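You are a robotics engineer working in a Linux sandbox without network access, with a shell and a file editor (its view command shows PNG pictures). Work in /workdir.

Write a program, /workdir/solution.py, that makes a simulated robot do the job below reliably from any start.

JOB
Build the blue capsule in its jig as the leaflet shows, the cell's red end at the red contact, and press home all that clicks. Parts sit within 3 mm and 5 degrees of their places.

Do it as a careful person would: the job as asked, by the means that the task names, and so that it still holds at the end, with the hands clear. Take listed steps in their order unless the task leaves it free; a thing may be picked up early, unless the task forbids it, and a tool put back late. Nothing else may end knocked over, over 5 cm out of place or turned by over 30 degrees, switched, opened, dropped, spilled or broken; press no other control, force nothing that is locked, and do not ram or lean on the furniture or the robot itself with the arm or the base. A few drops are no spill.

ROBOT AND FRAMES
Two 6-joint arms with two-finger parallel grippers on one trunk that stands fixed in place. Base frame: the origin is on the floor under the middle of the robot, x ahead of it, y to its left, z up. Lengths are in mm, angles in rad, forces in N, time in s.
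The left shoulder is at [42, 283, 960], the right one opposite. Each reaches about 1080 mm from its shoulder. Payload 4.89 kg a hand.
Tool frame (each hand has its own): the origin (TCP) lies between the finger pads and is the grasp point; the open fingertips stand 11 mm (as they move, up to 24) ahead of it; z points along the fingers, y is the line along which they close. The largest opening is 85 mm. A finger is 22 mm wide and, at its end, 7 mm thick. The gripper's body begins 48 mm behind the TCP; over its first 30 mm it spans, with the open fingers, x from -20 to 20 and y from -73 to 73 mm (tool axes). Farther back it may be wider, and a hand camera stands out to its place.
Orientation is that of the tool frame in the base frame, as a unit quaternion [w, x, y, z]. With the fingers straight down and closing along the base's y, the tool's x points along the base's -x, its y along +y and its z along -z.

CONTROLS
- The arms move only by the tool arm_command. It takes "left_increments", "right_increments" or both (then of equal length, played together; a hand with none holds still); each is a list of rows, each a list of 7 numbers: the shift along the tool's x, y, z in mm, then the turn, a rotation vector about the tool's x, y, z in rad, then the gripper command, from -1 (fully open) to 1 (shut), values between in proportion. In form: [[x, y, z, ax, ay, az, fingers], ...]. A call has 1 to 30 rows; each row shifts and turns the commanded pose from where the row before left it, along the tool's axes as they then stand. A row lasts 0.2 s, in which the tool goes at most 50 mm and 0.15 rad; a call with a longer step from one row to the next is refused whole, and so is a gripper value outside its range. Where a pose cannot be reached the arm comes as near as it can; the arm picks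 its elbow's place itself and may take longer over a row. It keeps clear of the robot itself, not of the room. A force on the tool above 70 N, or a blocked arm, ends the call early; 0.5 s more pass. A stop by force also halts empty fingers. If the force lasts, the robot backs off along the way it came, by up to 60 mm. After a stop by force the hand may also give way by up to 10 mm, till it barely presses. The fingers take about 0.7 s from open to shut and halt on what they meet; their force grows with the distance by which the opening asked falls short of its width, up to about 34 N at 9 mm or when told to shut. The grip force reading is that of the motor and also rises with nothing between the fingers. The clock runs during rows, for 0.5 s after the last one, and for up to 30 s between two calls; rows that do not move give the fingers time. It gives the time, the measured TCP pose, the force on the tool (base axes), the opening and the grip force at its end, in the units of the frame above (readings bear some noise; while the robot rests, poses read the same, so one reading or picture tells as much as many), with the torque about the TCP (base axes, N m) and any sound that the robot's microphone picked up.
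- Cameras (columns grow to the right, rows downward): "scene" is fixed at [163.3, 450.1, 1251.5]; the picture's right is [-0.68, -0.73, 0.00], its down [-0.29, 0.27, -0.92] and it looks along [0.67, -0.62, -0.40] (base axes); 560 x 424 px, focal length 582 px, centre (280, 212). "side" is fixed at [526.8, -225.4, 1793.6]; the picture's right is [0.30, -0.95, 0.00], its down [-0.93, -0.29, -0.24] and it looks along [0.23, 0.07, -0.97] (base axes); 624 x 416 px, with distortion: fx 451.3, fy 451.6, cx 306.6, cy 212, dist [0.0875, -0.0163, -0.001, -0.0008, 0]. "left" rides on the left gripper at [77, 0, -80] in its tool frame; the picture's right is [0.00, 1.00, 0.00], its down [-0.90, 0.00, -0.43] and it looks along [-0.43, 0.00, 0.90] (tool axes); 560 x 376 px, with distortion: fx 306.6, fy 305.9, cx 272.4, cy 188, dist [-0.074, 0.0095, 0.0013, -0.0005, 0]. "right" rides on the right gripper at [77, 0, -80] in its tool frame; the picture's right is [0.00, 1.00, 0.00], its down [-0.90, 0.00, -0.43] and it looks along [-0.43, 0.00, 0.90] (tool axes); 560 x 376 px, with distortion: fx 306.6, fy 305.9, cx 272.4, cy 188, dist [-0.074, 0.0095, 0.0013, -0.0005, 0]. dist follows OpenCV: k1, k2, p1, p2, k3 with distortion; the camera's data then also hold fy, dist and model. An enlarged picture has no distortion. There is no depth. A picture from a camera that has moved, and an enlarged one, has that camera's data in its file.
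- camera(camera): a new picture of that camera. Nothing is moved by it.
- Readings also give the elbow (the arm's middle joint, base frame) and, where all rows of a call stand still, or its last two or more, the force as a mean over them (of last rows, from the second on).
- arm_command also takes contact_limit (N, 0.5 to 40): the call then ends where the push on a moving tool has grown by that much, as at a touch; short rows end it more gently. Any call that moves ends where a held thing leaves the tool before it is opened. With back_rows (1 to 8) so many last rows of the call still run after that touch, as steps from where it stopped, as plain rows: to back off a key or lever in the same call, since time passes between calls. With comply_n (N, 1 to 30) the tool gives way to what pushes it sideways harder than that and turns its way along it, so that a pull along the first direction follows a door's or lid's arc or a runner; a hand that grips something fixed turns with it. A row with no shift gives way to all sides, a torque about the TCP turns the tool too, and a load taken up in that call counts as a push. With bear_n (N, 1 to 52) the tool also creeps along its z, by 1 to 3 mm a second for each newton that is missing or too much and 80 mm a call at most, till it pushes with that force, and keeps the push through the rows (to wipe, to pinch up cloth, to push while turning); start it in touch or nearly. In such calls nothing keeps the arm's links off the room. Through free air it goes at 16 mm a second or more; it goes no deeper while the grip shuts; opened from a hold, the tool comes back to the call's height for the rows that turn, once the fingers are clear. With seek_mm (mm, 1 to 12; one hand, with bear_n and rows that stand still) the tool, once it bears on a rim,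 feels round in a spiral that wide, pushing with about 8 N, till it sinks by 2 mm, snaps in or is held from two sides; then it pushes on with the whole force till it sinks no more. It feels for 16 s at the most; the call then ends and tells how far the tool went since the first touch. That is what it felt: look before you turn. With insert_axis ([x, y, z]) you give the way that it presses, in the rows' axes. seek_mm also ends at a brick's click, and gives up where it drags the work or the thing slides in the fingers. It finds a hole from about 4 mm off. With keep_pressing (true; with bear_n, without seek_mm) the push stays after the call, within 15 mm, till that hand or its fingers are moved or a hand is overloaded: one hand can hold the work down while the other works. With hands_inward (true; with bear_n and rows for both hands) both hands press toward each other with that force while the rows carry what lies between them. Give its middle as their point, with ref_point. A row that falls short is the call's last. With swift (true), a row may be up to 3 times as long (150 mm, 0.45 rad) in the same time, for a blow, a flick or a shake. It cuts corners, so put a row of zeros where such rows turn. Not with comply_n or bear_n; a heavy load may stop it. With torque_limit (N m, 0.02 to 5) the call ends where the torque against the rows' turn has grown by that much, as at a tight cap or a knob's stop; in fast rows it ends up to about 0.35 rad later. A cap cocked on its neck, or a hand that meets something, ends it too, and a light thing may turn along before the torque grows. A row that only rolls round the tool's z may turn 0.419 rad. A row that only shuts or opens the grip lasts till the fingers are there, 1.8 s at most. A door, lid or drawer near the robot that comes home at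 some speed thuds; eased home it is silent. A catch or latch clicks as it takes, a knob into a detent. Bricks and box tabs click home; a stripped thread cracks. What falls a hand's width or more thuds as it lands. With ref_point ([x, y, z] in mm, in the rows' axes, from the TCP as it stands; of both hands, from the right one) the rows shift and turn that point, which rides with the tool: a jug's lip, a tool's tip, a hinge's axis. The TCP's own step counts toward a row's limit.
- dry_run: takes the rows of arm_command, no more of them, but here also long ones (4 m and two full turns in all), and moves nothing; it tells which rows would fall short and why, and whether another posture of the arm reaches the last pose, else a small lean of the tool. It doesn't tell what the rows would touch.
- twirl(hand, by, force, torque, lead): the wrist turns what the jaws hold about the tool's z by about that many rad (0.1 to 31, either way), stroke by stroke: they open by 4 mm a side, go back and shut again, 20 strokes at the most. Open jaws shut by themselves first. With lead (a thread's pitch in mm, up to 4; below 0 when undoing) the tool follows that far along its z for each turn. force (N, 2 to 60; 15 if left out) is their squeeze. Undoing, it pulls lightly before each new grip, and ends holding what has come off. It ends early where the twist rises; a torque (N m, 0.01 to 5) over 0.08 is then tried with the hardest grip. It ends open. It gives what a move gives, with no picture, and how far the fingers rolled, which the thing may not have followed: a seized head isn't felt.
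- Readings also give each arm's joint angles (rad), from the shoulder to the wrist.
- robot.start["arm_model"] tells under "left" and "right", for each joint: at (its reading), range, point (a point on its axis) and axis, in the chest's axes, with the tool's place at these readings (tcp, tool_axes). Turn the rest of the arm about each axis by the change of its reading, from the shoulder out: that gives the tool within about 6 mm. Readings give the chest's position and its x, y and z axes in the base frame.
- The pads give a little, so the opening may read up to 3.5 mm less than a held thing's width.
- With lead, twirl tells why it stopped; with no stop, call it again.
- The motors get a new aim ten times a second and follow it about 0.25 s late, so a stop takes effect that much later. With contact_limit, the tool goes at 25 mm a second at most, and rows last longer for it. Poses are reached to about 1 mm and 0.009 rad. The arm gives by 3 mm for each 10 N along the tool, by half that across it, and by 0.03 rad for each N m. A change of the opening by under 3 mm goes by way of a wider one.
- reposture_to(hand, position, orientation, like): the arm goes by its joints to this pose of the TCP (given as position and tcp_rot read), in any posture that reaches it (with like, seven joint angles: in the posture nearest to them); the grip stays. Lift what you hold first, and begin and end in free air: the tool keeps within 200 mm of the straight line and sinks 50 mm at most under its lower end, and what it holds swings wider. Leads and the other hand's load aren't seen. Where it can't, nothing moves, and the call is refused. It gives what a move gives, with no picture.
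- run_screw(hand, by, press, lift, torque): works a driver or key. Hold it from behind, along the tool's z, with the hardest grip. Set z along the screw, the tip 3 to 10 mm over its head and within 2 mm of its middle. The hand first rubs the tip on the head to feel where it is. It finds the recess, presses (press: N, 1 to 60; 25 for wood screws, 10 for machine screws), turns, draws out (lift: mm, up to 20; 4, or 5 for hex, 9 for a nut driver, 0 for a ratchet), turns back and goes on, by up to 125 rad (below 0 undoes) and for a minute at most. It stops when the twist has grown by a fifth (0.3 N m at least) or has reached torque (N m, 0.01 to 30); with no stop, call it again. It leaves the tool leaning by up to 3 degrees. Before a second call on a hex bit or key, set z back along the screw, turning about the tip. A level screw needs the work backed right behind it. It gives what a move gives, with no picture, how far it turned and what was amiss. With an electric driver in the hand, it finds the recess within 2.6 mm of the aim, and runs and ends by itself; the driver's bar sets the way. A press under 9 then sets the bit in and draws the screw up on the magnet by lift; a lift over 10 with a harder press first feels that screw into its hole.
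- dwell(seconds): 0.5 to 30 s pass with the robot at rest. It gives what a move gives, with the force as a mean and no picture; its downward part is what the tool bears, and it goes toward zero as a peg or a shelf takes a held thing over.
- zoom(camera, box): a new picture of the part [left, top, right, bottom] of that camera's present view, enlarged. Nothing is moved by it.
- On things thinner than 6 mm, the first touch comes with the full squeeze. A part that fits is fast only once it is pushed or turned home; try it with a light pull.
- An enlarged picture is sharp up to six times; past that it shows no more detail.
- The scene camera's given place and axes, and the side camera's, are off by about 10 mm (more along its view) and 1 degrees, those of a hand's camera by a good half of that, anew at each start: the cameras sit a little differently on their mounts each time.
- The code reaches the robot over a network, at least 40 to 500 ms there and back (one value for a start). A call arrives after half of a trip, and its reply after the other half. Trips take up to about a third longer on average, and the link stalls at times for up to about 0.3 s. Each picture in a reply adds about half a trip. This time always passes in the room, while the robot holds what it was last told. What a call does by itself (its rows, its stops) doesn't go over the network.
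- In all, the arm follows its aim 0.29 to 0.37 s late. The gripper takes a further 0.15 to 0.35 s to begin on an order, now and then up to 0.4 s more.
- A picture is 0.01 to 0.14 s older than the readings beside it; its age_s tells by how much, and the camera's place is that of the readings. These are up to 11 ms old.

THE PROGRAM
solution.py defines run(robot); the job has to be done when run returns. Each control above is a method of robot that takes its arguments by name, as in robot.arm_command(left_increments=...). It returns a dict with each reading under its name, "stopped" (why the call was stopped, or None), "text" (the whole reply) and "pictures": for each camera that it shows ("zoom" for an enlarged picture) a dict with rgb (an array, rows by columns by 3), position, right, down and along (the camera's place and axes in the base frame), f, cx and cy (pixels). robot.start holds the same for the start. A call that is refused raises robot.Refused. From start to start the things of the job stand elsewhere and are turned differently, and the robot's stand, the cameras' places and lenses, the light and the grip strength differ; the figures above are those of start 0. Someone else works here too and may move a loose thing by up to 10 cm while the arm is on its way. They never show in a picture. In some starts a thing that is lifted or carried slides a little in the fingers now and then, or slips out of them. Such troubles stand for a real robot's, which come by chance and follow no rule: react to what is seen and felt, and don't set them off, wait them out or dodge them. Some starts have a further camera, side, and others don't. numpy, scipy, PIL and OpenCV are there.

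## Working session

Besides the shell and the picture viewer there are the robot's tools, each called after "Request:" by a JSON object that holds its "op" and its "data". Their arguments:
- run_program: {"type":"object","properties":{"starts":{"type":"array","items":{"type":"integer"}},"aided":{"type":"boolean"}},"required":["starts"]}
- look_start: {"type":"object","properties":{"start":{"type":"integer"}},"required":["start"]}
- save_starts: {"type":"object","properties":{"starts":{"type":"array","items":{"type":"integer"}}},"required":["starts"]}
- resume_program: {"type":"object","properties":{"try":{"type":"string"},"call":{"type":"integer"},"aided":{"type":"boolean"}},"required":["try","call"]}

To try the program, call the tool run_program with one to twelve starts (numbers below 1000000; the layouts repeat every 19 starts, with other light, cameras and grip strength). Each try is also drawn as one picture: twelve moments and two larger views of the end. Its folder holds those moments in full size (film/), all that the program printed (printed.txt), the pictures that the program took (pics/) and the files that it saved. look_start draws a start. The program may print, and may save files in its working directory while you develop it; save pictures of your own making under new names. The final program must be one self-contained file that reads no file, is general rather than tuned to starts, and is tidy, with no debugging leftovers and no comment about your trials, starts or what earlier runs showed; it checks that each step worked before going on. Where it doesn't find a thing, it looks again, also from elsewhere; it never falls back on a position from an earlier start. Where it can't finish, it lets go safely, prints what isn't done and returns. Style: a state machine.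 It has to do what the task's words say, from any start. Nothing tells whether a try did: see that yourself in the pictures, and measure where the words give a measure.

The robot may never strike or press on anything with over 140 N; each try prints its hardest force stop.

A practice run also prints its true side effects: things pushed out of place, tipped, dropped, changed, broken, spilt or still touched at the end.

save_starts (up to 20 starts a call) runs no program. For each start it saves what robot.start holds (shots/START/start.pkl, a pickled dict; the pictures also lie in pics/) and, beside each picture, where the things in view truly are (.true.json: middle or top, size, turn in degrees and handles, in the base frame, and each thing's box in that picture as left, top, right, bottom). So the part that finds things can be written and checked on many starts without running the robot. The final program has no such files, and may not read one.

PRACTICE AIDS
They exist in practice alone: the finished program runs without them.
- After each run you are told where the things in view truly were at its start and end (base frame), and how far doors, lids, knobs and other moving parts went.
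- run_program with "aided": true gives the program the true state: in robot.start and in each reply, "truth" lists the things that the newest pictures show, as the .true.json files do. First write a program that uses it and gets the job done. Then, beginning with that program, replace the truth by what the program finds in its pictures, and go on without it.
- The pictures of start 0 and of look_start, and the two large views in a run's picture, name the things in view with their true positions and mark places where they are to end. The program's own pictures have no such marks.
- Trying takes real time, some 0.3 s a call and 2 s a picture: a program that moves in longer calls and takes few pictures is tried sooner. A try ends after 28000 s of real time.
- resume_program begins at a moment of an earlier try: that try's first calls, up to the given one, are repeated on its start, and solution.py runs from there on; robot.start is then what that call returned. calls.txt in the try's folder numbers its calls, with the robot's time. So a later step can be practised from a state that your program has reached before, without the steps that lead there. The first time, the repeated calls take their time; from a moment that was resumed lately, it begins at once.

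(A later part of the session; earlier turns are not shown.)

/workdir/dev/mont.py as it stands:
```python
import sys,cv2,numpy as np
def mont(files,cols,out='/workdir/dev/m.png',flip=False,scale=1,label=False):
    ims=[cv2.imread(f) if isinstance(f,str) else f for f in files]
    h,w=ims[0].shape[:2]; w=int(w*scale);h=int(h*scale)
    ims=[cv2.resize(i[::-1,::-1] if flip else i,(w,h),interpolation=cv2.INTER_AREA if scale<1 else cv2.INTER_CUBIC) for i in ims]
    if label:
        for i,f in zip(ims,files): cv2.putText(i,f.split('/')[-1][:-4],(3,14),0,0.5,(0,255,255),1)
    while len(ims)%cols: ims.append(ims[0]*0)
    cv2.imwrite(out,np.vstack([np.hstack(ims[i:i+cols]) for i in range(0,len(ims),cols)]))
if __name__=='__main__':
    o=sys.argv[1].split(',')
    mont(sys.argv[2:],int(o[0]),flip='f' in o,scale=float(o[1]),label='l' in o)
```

Request:
{"op": "run_program", "data": {"starts": [267,268,269,270,273,274,275,281,277,279,282,290]}}

```text
start 267: the program ran to its end; ended at 955 s after 486 calls; force stops 0; side effects: none; picture: runs/045_start267/film.png
truly, at the start (base frame, mm): rubber buffer middle [820.0, 296.0, 758.0], turned -39.0 degrees; rubber buffer middle [694.0, 57.0, 758.0], turned -89.0 degrees; brass sensor middle [775.0, 289.0, 757.0], turned -112.0 degrees; drying cartridge middle [800.0, 38.0, 758.0], turned -95.0 degrees; logger board middle [624.0, -292.0, 765.0], turned -172.0 degrees; green cell middle [892.0, 56.0, 749.0], turned -111.0 degrees; radio module middle [922.0, -28.0, 748.0], turned -120.0 degrees; beeper module middle [928.0, -176.0, 748.0], turned -76.0 degrees; upper shell middle [914.0, -421.0, 753.0], turned -167.0 degrees; push pin middle [706.0, -63.0, 751.0], turned 147.0 degrees; push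 pin middle [716.0, -460.0, 751.0], turned -176.0 degrees; rubber bung middle [925.0, -233.0, 747.0], turned 73.0 degrees; kitting block middle [691.0, -332.0, 749.0], turned -82.0 degrees; lower shell middle [808.0, -95.0, 771.0], turned -90.0 degrees; kitting block middle [787.0, 172.0, 749.0], turned -89.0 degrees
truly, at the end (base frame, mm): rubber buffer middle [808.0, -21.0, 769.0], turned -132.0 degrees; rubber buffer middle [808.0, -169.0, 769.0], turned -30.0 degrees; brass sensor middle [808.0, -124.0, 768.0], turned 157.0 degrees; drying cartridge middle [808.0, -147.0, 769.0], turned 99.0 degrees; logger board middle [808.0, -72.0, 782.0], turned -90.0 degrees; green cell middle [808.0, -71.0, 763.0], turned -90.0 degrees; radio module middle [808.0, -74.0, 786.0], turned -91.0 degrees; beeper module middle [810.0, -98.0, 785.0], turned -90.0 degrees; upper shell middle [808.0, -95.0, 787.0], turned -90.0 degrees; push pin middle [808.0, -21.0, 798.0], turned 147.0 degrees; push pin middle [808.0, -169.0, 798.0], turned -147.0 degrees; rubber bung middle [808.0, -95.0, 802.0], turned 81.0 degrees; kitting block middle [691.0, -332.0, 749.0], turned -82.0 degrees

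start 268: the program ran to its end; ended at 998 s after 499 calls; force stops 0; side effects: none; picture: runs/045_start268/film.png
truly, at the start (base frame, mm): rubber buffer middle [678.0, -43.0, 758.0], turned -123.0 degrees; rubber buffer middle [864.0, 58.0, 758.0], turned 37.0 degrees; brass sensor middle [647.0, 117.0, 757.0], turned 33.0 degrees; drying cartridge middle [905.0, -107.0, 747.0], turned 75.0 degrees; logger board middle [932.0, -199.0, 747.0], turned 89.0 degrees; green cell middle [932.0, 181.0, 749.0], turned -110.0 degrees; radio module middle [652.0, 58.0, 748.0], turned -102.0 degrees; beeper module middle [717.0, -83.0, 748.0], turned 103.0 degrees; upper shell middle [875.0, -397.0, 753.0], turned -96.0 degrees; push pin middle [702.0, -142.0, 751.0], turned 87.0 degrees; push pin middle [947.0, -273.0, 751.0], turned -107.0 degrees; rubber bung middle [700.0, -263.0, 747.0], turned -56.0 degrees; kitting block middle [738.0, -390.0, 749.0], turned -90.0 degrees; lower shell middle [808.0, -145.0, 771.0], turned -90.0 degrees; kitting block middle [784.0, 144.0, 749.0], turned -81.0 degrees
truly, at the end (base frame, mm): rubber buffer middle [808.0, -218.0, 769.0], turned -57.0 degrees; rubber buffer middle [807.0, -71.0, 769.0], turned 4.0 degrees; brass sensor middle [808.0, -173.0, 768.0], turned 98.0 degrees; drying cartridge middle [808.0, -197.0, 769.0], turned -145.0 degrees; logger board middle [807.0, -122.0, 782.0], turned -90.0 degrees; green cell middle [808.0, -121.0, 763.0], turned -90.0 degrees; radio module middle [807.0, -124.0, 786.0], turned -90.0 degrees; beeper module middle [809.0, -147.0, 785.0], turned 90.0 degrees; upper shell middle [808.0, -145.0, 787.0], turned -90.0 degrees; push pin middle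 [808.0, -71.0, 798.0], turned 94.0 degrees; push pin middle [808.0, -219.0, 798.0], turned -107.0 degrees; rubber bung middle [808.0, -145.0, 802.0], turned -55.0 degrees; kitting block middle [738.0, -390.0, 749.0], turned -90.0 degrees

start 269: the program ran to its end; ended at 892 s after 525 calls; force stops 0; side effects: none; picture: runs/045_start269/film.png
truly, at the start (base frame, mm): rubber buffer middle [935.0, -116.0, 758.0], turned -113.0 degrees; rubber buffer middle [916.0, 206.0, 751.0], turned 80.0 degrees; brass sensor middle [824.0, 9.0, 757.0], turned 143.0 degrees; drying cartridge middle [681.0, 28.0, 758.0], turned -21.0 degrees; logger board middle [763.0, -202.0, 747.0], turned -2.0 degrees; green cell middle [798.0, 271.0, 749.0], turned -48.0 degrees; radio module middle [780.0, -50.0, 748.0], turned -41.0 degrees; beeper module middle [703.0, -246.0, 748.0], turned -117.0 degrees; upper shell middle [970.0, -384.0, 753.0], turned -92.0 degrees; push pin middle [775.0, -131.0, 751.0], turned 107.0 degrees; push pin middle [1000.0, -209.0, 751.0], turned 24.0 degrees; rubber bung middle [661.0, -364.0, 747.0], turned 119.0 degrees; kitting block middle [781.0, 161.0, 749.0], turned -102.0 degrees; kitting block middle [788.0, -390.0, 749.0], turned -90.0 degrees
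truly, at the end (base frame, mm): rubber buffer middle [858.0, -219.0, 769.0], turned -37.0 degrees; rubber buffer middle [858.0, -71.0, 769.0], turned -47.0 degrees; brass sensor middle [857.0, -174.0, 768.0], turned 39.0 degrees; drying cartridge middle [858.0, -197.0, 769.0], turned 50.0 degrees; logger board middle [858.0, -122.0, 782.0], turned -90.0 degrees; green cell middle [858.0, -121.0, 763.0], turned -90.0 degrees; radio module middle [858.0, -124.0, 786.0], turned -90.0 degrees; beeper module middle [860.0, -148.0, 785.0], turned -90.0 degrees; upper shell middle [858.0, -145.0, 787.0], turned -90.0 degrees; push pin middle [858.0, -71.0, 798.0], turned 106.0 degrees; push pin middle [858.0, -219.0, 798.0], turned 19.0 degrees; rubber bung middle [858.0, -145.0, 802.0], turned 130.0 degrees; kitting block middle [788.0, -390.0, 749.0], turned -90.0 degrees

start 270: the program ran to its end; ended at 871 s after 483 calls; force stops 0; side effects: none; picture: runs/045_start270/film.png
truly, at the start (base frame, mm): rubber buffer middle [915.0, -7.0, 758.0], turned -173.0 degrees; rubber buffer middle [915.0, -53.0, 758.0], turned 140.0 degrees; brass sensor middle [794.0, -6.0, 757.0], turned -57.0 degrees; drying cartridge middle [677.0, 122.0, 758.0], turned 174.0 degrees; logger board middle [627.0, -341.0, 747.0], turned 68.0 degrees; green cell middle [633.0, 6.0, 749.0], turned 49.0 degrees; radio module middle [883.0, -138.0, 748.0], turned -17.0 degrees; beeper module middle [819.0, -523.0, 748.0], turned -38.0 degrees; upper shell middle [881.0, -388.0, 753.0], turned -103.0 degrees; push pin middle [878.0, 203.0, 756.0], turned 164.0 degrees; push pin middle [714.0, -486.0, 751.0], turned 160.0 degrees; rubber bung middle [621.0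, -436.0, 747.0], turned -150.0 degrees; kitting block middle [738.0, -390.0, 749.0], turned -90.0 degrees; lower shell middle [808.0, -145.0, 771.0], turned -90.0 degrees; kitting block middle [838.0, 113.0, 749.0], turned -88.0 degrees
truly, at the end (base frame, mm): rubber buffer middle [807.0, -72.0, 769.0], turned 123.0 degrees; rubber buffer middle [807.0, -220.0, 769.0], turned -140.0 degrees; brass sensor middle [807.0, -174.0, 768.0], turned -146.0 degrees; drying cartridge middle [807.0, -198.0, 769.0], turned -124.0 degrees; logger board middle [807.0, -122.0, 782.0], turned -90.0 degrees; green cell middle [808.0, -121.0, 763.0], turned -90.0 degrees; radio module middle [807.0, -124.0, 786.0], turned -91.0 degrees; beeper module middle [809.0, -148.0, 785.0], turned -90.0 degrees; upper shell middle [808.0, -145.0, 787.0], turned -90.0 degrees; push pin middle [808.0, -71.0, 798.0], turned 134.0 degrees; push pin middle [808.0, -219.0, 798.0], turned -169.0 degrees; rubber bung middle [808.0, -145.0, 802.0], turned -150.0 degrees; kitting block middle [738.0, -390.0, 749.0], turned -90.0 degrees
carry: the right arm was stopped: stopped in row 13 (right hand): the held thing left the tool; the commanded pose is now the measured one

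start 273: the program ran to its end; ended at 1070 s after 564 calls; force stops 0; side effects: none; picture: runs/045_start273/film.png
truly, at the start (base frame, mm): rubber buffer middle [648.0, 68.0, 758.0], turned -99.0 degrees; rubber buffer middle [939.0, -129.0, 758.0], turned -117.0 degrees; brass sensor middle [812.0, 294.0, 757.0], turned -75.0 degrees; drying cartridge middle [889.0, 62.0, 758.0], turned -7.0 degrees; logger board middle [733.0, -321.0, 765.0], turned -100.0 degrees; green cell middle [601.0, 18.0, 749.0], turned 97.0 degrees; radio module middle [680.0, -4.0, 748.0], turned -169.0 degrees; beeper module middle [648.0, -105.0, 748.0], turned 0.0 degrees; upper shell middle [935.0, -441.0, 753.0], turned -132.0 degrees; push pin middle [912.0, 167.0, 751.0], turned -106.0 degrees; push pin middle [926.0, -248.0, 751.0], turned -140.0 degrees; rubber bung middle [809.0, -400.0, 747.0], turned 85.0 degrees; kitting block middle [726.0, -380.0, 749.0], turned -89.0 degrees; lower shell middle [808.0, -95.0, 771.0], turned -90.0 degrees; kitting block middle [788.0, 170.0, 749.0], turned -90.0 degrees
truly, at the end (base frame, mm): rubber buffer middle [807.0, -21.0, 769.0], turned -45.0 degrees; rubber buffer middle [807.0, -170.0, 769.0], turned -38.0 degrees; brass sensor middle [808.0, -124.0, 768.0], turned -172.0 degrees; drying cartridge middle [807.0, -148.0, 769.0], turned -129.0 degrees; logger board middle [808.0, -73.0, 782.0], turned -90.0 degrees; green cell middle [808.0, -72.0, 763.0], turned -90.0 degrees; radio module middle [808.0, -75.0, 786.0], turned -90.0 degrees; beeper module middle [809.0, -99.0, 785.0], turned -90.0 degrees; upper shell middle [808.0, -96.0, 787.0], turned -90.0 degrees; push pin middle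 [808.0, -22.0, 798.0], turned -115.0 degrees; push pin middle [808.0, -170.0, 798.0], turned -137.0 degrees; rubber bung middle [808.0, -96.0, 802.0], turned 110.0 degrees; kitting block middle [726.0, -380.0, 749.0], turned -89.0 degrees
pick: the cell is no longer where it was

start 274: the program ran to its end; ended at 1168 s after 557 calls; force stops 0; side effects: none; picture: runs/045_start274/film.png
truly, at the start (base frame, mm): rubber buffer middle [720.0, 165.0, 758.0], turned -119.0 degrees; rubber buffer middle [748.0, 305.0, 758.0], turned -178.0 degrees; brass sensor middle [754.0, -57.0, 757.0], turned -3.0 degrees; drying cartridge middle [786.0, 280.0, 758.0], turned -28.0 degrees; logger board middle [713.0, -145.0, 747.0], turned 36.0 degrees; green cell middle [698.0, 16.0, 749.0], turned -60.0 degrees; radio module middle [921.0, 285.0, 748.0], turned -73.0 degrees; beeper module middle [745.0, -7.0, 748.0], turned -88.0 degrees; upper shell middle [954.0, -391.0, 753.0], turned 77.0 degrees; push pin middle [1059.0, 171.0, 751.0], turned 46.0 degrees; push pin middle [994.0, -236.0, 751.0], turned -137.0 degrees; rubber bung middle [711.0, -461.0, 747.0], turned 171.0 degrees; kitting block middle [871.0, 156.0, 749.0], turned -85.0 degrees; lower shell middle [858.0, -95.0, 771.0], turned -90.0 degrees; kitting block middle [788.0, -340.0, 749.0], turned -90.0 degrees
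truly, at the end (base frame, mm): rubber buffer middle [857.0, -169.0, 769.0], turned -56.0 degrees; rubber buffer middle [857.0, -21.0, 769.0], turned 100.0 degrees; brass sensor middle [858.0, -123.0, 768.0], turned 69.0 degrees; drying cartridge middle [858.0, -147.0, 769.0], turned 25.0 degrees; logger board middle [858.0, -72.0, 782.0], turned -90.0 degrees; green cell middle [858.0, -71.0, 763.0], turned -90.0 degrees; radio module middle [858.0, -74.0, 786.0], turned -90.0 degrees; beeper module middle [860.0, -98.0, 785.0], turned -90.0 degrees; upper shell middle [858.0, -95.0, 787.0], turned 90.0 degrees; push pin middle [858.0, -21.0, 798.0], turned 30.0 degrees; push pin middle [858.0, -169.0, 798.0], turned -137.0 degrees; rubber bung middle [858.0, -95.0, 802.0], turned -167.0 degrees; kitting block middle [788.0, -340.0, 749.0], turned -90.0 degrees

start 275: the program ran to its end; ended at 974 s after 509 calls; force stops 0; side effects: none; picture: runs/045_start275/film.png
truly, at the start (base frame, mm): rubber buffer middle [630.0, 35.0, 758.0], turned 12.0 degrees; rubber buffer middle [739.0, 295.0, 758.0], turned 8.0 degrees; brass sensor middle [704.0, -183.0, 757.0], turned -68.0 degrees; drying cartridge middle [890.0, 274.0, 758.0], turned -16.0 degrees; logger board middle [858.0, -480.0, 747.0], turned -56.0 degrees; green cell middle [684.0, 107.0, 749.0], turned 112.0 degrees; radio module middle [613.0, -22.0, 748.0], turned -52.0 degrees; beeper module middle [732.0, -119.0, 748.0], turned 101.0 degrees; upper shell middle [892.0, -278.0, 753.0], turned -93.0 degrees; push pin middle [871.0, -116.0, 751.0], turned 59.0 degrees; push pin middle [640.0, -117.0, 751.0], turned -98.0 degrees; rubber bung middle [707.0, -475.0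, 747.0], turned 165.0 degrees; kitting block middle [738.0, -340.0, 749.0], turned -90.0 degrees; lower shell middle [808.0, -95.0, 771.0], turned -90.0 degrees
truly, at the end (base frame, mm): rubber buffer middle [808.0, -169.0, 769.0], turned 78.0 degrees; rubber buffer middle [808.0, -21.0, 769.0], turned -79.0 degrees; brass sensor middle [809.0, -124.0, 768.0], turned -82.0 degrees; drying cartridge middle [808.0, -147.0, 769.0], turned -100.0 degrees; green cell middle [808.0, -71.0, 763.0], turned -90.0 degrees; radio module middle [808.0, -74.0, 786.0], turned -90.0 degrees; beeper module middle [810.0, -98.0, 785.0], turned 90.0 degrees; upper shell middle [808.0, -95.0, 787.0], turned -90.0 degrees; push pin middle [808.0, -21.0, 798.0], turned 62.0 degrees; push pin middle [808.0, -169.0, 798.0], turned -103.0 degrees; rubber bung middle [808.0, -95.0, 802.0], turned -167.0 degrees; kitting block middle [738.0, -340.0, 749.0], turned -90.0 degrees
carry: the right arm was stopped: stopped in row 8 (right hand): the held thing left the tool; the commanded pose is now the measured one

start 281: the program ran to its end; ended at 1256 s after 624 calls; force stops 0; side effects: none; picture: runs/045_start281/film.png
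truly, at the start (base frame, mm): rubber buffer middle [626.0, -99.0, 758.0], turned 154.0 degrees; rubber buffer middle [852.0, 151.0, 758.0], turned 3.0 degrees; brass sensor middle [712.0, -274.0, 757.0], turned -164.0 degrees; drying cartridge middle [600.0, -179.0, 758.0], turned 114.0 degrees; logger board middle [789.0, -552.0, 757.0], turned 2.0 degrees; green cell middle [790.0, -94.0, 749.0], turned 143.0 degrees; radio module middle [652.0, 100.0, 748.0], turned 151.0 degrees; beeper module middle [726.0, -582.0, 748.0], turned 81.0 degrees; upper shell middle [920.0, -598.0, 753.0], turned 87.0 degrees; push pin middle [948.0, -202.0, 751.0], turned -138.0 degrees; push pin middle [660.0, -279.0, 751.0], turned -109.0 degrees; rubber bung middle [736.0, -214.0, 748.0], turned -56.0 degrees; kitting block middle [788.0, 20.0, 749.0], turned -90.0 degrees; lower shell middle [808.0, -245.0, 771.0], turned -90.0 degrees; kitting block middle [716.0, -467.0, 749.0], turned -88.0 degrees
truly, at the end (base frame, mm): rubber buffer middle [808.0, -319.0, 769.0], turned 53.0 degrees; rubber buffer middle [807.0, -171.0, 769.0], turned -128.0 degrees; brass sensor middle [807.0, -274.0, 768.0], turned 101.0 degrees; drying cartridge middle [808.0, -298.0, 769.0], turned 11.0 degrees; logger board middle [808.0, -222.0, 782.0], turned -90.0 degrees; green cell middle [808.0, -221.0, 763.0], turned -90.0 degrees; radio module middle [808.0, -224.0, 786.0], turned -90.0 degrees; beeper module middle [810.0, -249.0, 785.0], turned 90.0 degrees; upper shell middle [808.0, -245.0, 787.0], turned 90.0 degrees; push pin middle [808.0, -171.0, 798.0], turned -138.0 degrees; push pin middle [807.0, -319.0, 798.0], turned -109.0 degrees; rubber bung middle [808.0, -245.0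, 802.0], turned -21.0 degrees; kitting block middle [716.0, -467.0, 749.0], turned -88.0 degrees
find_legs: the right arm was stopped: stopped in row 8 (right hand): the held thing left the tool; the commanded pose is now the measured one
carry: the right arm was stopped: stopped in row 8 (right hand): the held thing left the tool; the commanded pose is now the measured one

start 277: the program ran to its end; ended at 967 s after 555 calls; force stops 0; side effects: none; picture: runs/045_start277/film.png
truly, at the start (base frame, mm): rubber buffer middle [934.0, 252.0, 776.0], turned -102.0 degrees; rubber buffer middle [663.0, 332.0, 758.0], turned 77.0 degrees; brass sensor middle [876.0, 339.0, 757.0], turned 166.0 degrees; drying cartridge middle [714.0, 19.0, 747.0], turned 88.0 degrees; logger board middle [717.0, -148.0, 751.0], turned -52.0 degrees; green cell middle [687.0, 66.0, 749.0], turned 135.0 degrees; radio module middle [847.0, 101.0, 747.0], turned 144.0 degrees; beeper module middle [641.0, -253.0, 748.0], turned -19.0 degrees; upper shell middle [916.0, -310.0, 753.0], turned -115.0 degrees; push pin middle [904.0, 17.0, 751.0], turned -107.0 degrees; push pin middle [612.0, -3.0, 751.0], turned -143.0 degrees; rubber bung middle [941.0, -150.0, 747.0], turned -103.0 degrees; kitting block middle [846.0, 203.0, 749.0], turned -86.0 degrees; kitting block middle [738.0, -290.0, 749.0], turned -90.0 degrees; lower shell middle [808.0, -45.0, 771.0], turned -90.0 degrees
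truly, at the end (base frame, mm): rubber buffer middle [808.0, -119.0, 769.0], turned 165.0 degrees; rubber buffer middle [809.0, 28.0, 769.0], turned -18.0 degrees; brass sensor middle [809.0, -74.0, 768.0], turned 78.0 degrees; drying cartridge middle [808.0, -98.0, 769.0], turned -116.0 degrees; logger board middle [808.0, -22.0, 782.0], turned -90.0 degrees; green cell middle [808.0, -21.0, 763.0], turned -90.0 degrees; radio module middle [808.0, -24.0, 786.0], turned -89.0 degrees; beeper module middle [810.0, -48.0, 785.0], turned -90.0 degrees; upper shell middle [808.0, -45.0, 787.0], turned -90.0 degrees; push pin middle [808.0, 29.0, 798.0], turned -106.0 degrees; push pin middle [808.0, -119.0, 798.0], turned -150.0 degrees; rubber bung middle [808.0, -45.0, 802.0], turned -107.0 degrees; kitting block middle [738.0, -290.0, 749.0], turned -90.0 degrees

start 279: the program ran to its end; ended at 913 s after 513 calls; force stops 0; side effects: none; picture: runs/045_start279/film.png
truly, at the start (base frame, mm): rubber buffer middle [802.0, 114.0, 776.0], turned 37.0 degrees; rubber buffer middle [853.0, 118.0, 776.0], turned 65.0 degrees; brass sensor middle [735.0, 58.0, 751.0], turned 115.0 degrees; drying cartridge middle [721.0, 165.0, 776.0], turned 144.0 degrees; logger board middle [752.0, -414.0, 765.0], turned -70.0 degrees; green cell middle [938.0, -88.0, 753.0], turned -21.0 degrees; radio module middle [984.0, -29.0, 748.0], turned 141.0 degrees; beeper module middle [793.0, -149.0, 748.0], turned -151.0 degrees; upper shell middle [920.0, -399.0, 753.0], turned 64.0 degrees; push pin middle [686.0, -213.0, 751.0], turned -140.0 degrees; push pin middle [800.0, -263.0, 750.0], turned 134.0 degrees; rubber bung middle [755.0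, -492.0, 747.0], turned -162.0 degrees; kitting block middle [744.0, -387.0, 749.0], turned -89.0 degrees; kitting block middle [816.0, 160.0, 749.0], turned -65.0 degrees; lower shell middle [858.0, -145.0, 771.0], turned -90.0 degrees
truly, at the end (base frame, mm): rubber buffer middle [858.0, -219.0, 769.0], turned 89.0 degrees; rubber buffer middle [858.0, -71.0, 769.0], turned -7.0 degrees; brass sensor middle [858.0, -174.0, 768.0], turned -166.0 degrees; drying cartridge middle [858.0, -197.0, 769.0], turned -161.0 degrees; logger board middle [858.0, -122.0, 782.0], turned -90.0 degrees; green cell middle [858.0, -121.0, 763.0], turned -91.0 degrees; radio module middle [858.0, -124.0, 786.0], turned -90.0 degrees; beeper module middle [860.0, -148.0, 785.0], turned 90.0 degrees; upper shell middle [858.0, -145.0, 787.0], turned 90.0 degrees; push pin middle [858.0, -71.0, 798.0], turned -134.0 degrees; push pin middle [858.0, -219.0, 798.0], turned 151.0 degrees; rubber bung middle [858.0, -145.0, 802.0], turned -144.0 degrees; kitting block middle [744.0, -387.0, 749.0], turned -89.0 degrees
carry: the right arm was stopped: stopped in row 15 (right hand): the held thing left the tool; the commanded pose is now the measured one

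start 282: the program ran to its end; ended at 969 s after 490 calls; force stops 0; side effects: none; picture: runs/045_start282/film.png
truly, at the start (base frame, mm): rubber buffer middle [735.0, -122.0, 758.0], turned -134.0 degrees; rubber buffer middle [1039.0, -260.0, 758.0], turned -10.0 degrees; brass sensor middle [875.0, 165.0, 757.0], turned -17.0 degrees; drying cartridge middle [819.0, 121.0, 758.0], turned 49.0 degrees; logger board middle [866.0, -434.0, 763.0], turned -178.0 degrees; green cell middle [794.0, -143.0, 749.0], turned 127.0 degrees; radio module middle [900.0, -92.0, 748.0], turned -69.0 degrees; beeper module middle [734.0, -579.0, 760.0], turned -20.0 degrees; upper shell middle [986.0, -635.0, 753.0], turned -142.0 degrees; push pin middle [764.0, -380.0, 751.0], turned -116.0 degrees; push pin middle [764.0, -244.0, 751.0], turned -155.0 degrees; rubber bung middle [937.0, -492.0, 747.0], turned 51.0 degrees; kitting block middle [792.0, -500.0, 749.0], turned -88.0 degrees; kitting block middle [888.0, 20.0, 749.0], turned -90.0 degrees
truly, at the end (base frame, mm): rubber buffer middle [908.0, -170.0, 769.0], turned -65.0 degrees; rubber buffer middle [909.0, -318.0, 769.0], turned 45.0 degrees; brass sensor middle [908.0, -273.0, 768.0], turned -15.0 degrees; drying cartridge middle [908.0, -296.0, 769.0], turned -71.0 degrees; logger board middle [908.0, -222.0, 782.0], turned -90.0 degrees; green cell middle [908.0, -221.0, 763.0], turned -90.0 degrees; radio module middle [908.0, -224.0, 786.0], turned -90.0 degrees; beeper module middle [910.0, -247.0, 785.0], turned -90.0 degrees; upper shell middle [908.0, -245.0, 787.0], turned -90.0 degrees; push pin middle [908.0, -319.0, 798.0], turned -108.0 degrees; push pin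 middle [908.0, -171.0, 798.0], turned -150.0 degrees; rubber bung middle [908.0, -245.0, 802.0], turned 66.0 degrees; kitting block middle [792.0, -499.0, 749.0], turned -88.0 degrees
pick: the rubber buffer is no longer where it was
locate: the right arm finds no clear way

start 290: the program ran to its end; ended at 990 s after 525 calls; force stops 0; side effects: none; picture: runs/045_start290/film.png
truly, at the start (base frame, mm): rubber buffer middle [833.0, 73.0, 776.0], turned 146.0 degrees; rubber buffer middle [838.0, -77.0, 758.0], turned 59.0 degrees; brass sensor middle [872.0, 232.0, 751.0], turned -18.0 degrees; drying cartridge middle [866.0, 37.0, 776.0], turned -115.0 degrees; logger board middle [894.0, -562.0, 747.0], turned 175.0 degrees; green cell middle [766.0, -79.0, 749.0], turned 175.0 degrees; radio module middle [754.0, -135.0, 748.0], turned 77.0 degrees; beeper module middle [793.0, -497.0, 760.0], turned -22.0 degrees; upper shell middle [1065.0, -416.0, 753.0], turned -116.0 degrees; push pin middle [781.0, -218.0, 751.0], turned -99.0 degrees; push pin middle [970.0, -377.0, 751.0], turned -19.0 degrees; rubber bung middle [773.0, -275.0, 747.0], turned 111.0 degrees; kitting block middle [910.0, 76.0, 749.0], turned -109.0 degrees
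truly, at the end (base frame, mm): rubber buffer middle [908.0, -121.0, 769.0], turned 76.0 degrees; rubber buffer middle [908.0, -268.0, 769.0], turned -43.0 degrees; brass sensor middle [908.0, -223.0, 768.0], turned -78.0 degrees; drying cartridge middle [908.0, -247.0, 769.0], turned 136.0 degrees; logger board middle [908.0, -171.0, 782.0], turned -90.0 degrees; green cell middle [908.0, -171.0, 763.0], turned -90.0 degrees; radio module middle [908.0, -173.0, 786.0], turned -90.0 degrees; beeper module middle [910.0, -197.0, 785.0], turned -90.0 degrees; upper shell middle [908.0, -195.0, 787.0], turned -90.0 degrees; push pin middle [908.0, -121.0, 798.0], turned -95.0 degrees; push pin middle [908.0, -269.0, 798.0], turned -17.0 degrees; rubber bung middle [908.0, -195.0, 802.0], turned 118.0 degrees
pick: the cell is no longer where it was
```

```bash
cd /workdir; n=$(ls runs/045_start275/pics/*_zoom.png | wc -l); python3 dev/mont.py "4,0.6,l" $(ls runs/045_start275/pics/*_zoom.png | tail -26 | head -8); kill 27530; cat dev/spin_guard.txt 2>/dev/null | tail -3; cmp solution.py dev/clean_v5.py && echo same; grep -c -E "left the tool|slipped out" runs/04[45]_*/printed.txt | grep -v ":0"
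```

```text
same
runs/044_start259/printed.txt:2
runs/044_start266/printed.txt:2
runs/044_start283/printed.txt:2
runs/044_start302/printed.txt:2
runs/045_start270/printed.txt:1
runs/045_start275/printed.txt:1
runs/045_start279/printed.txt:1
runs/045_start281/printed.txt:2
```

View /workdir/dev/m.png

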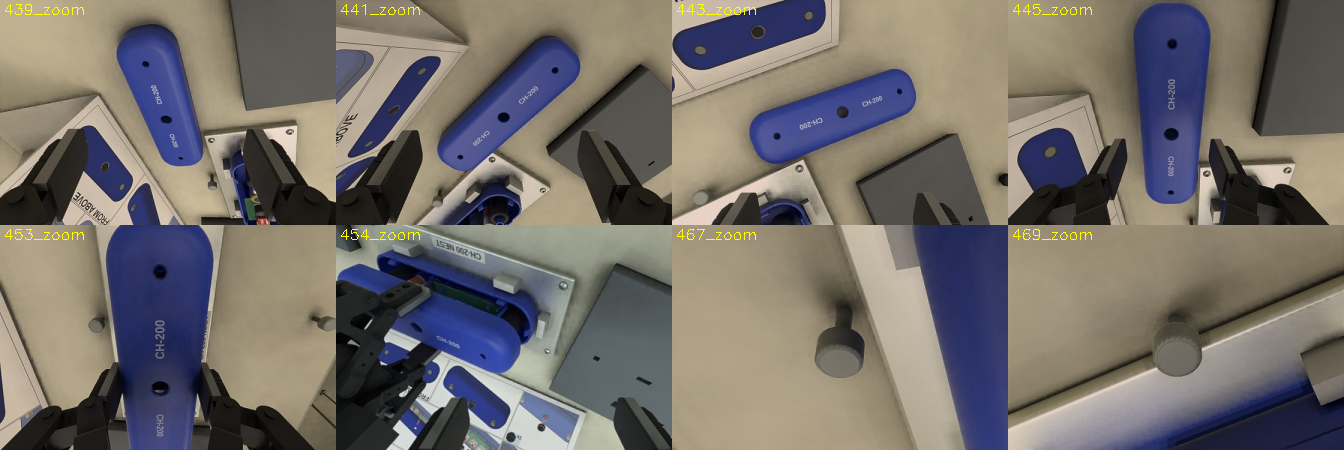

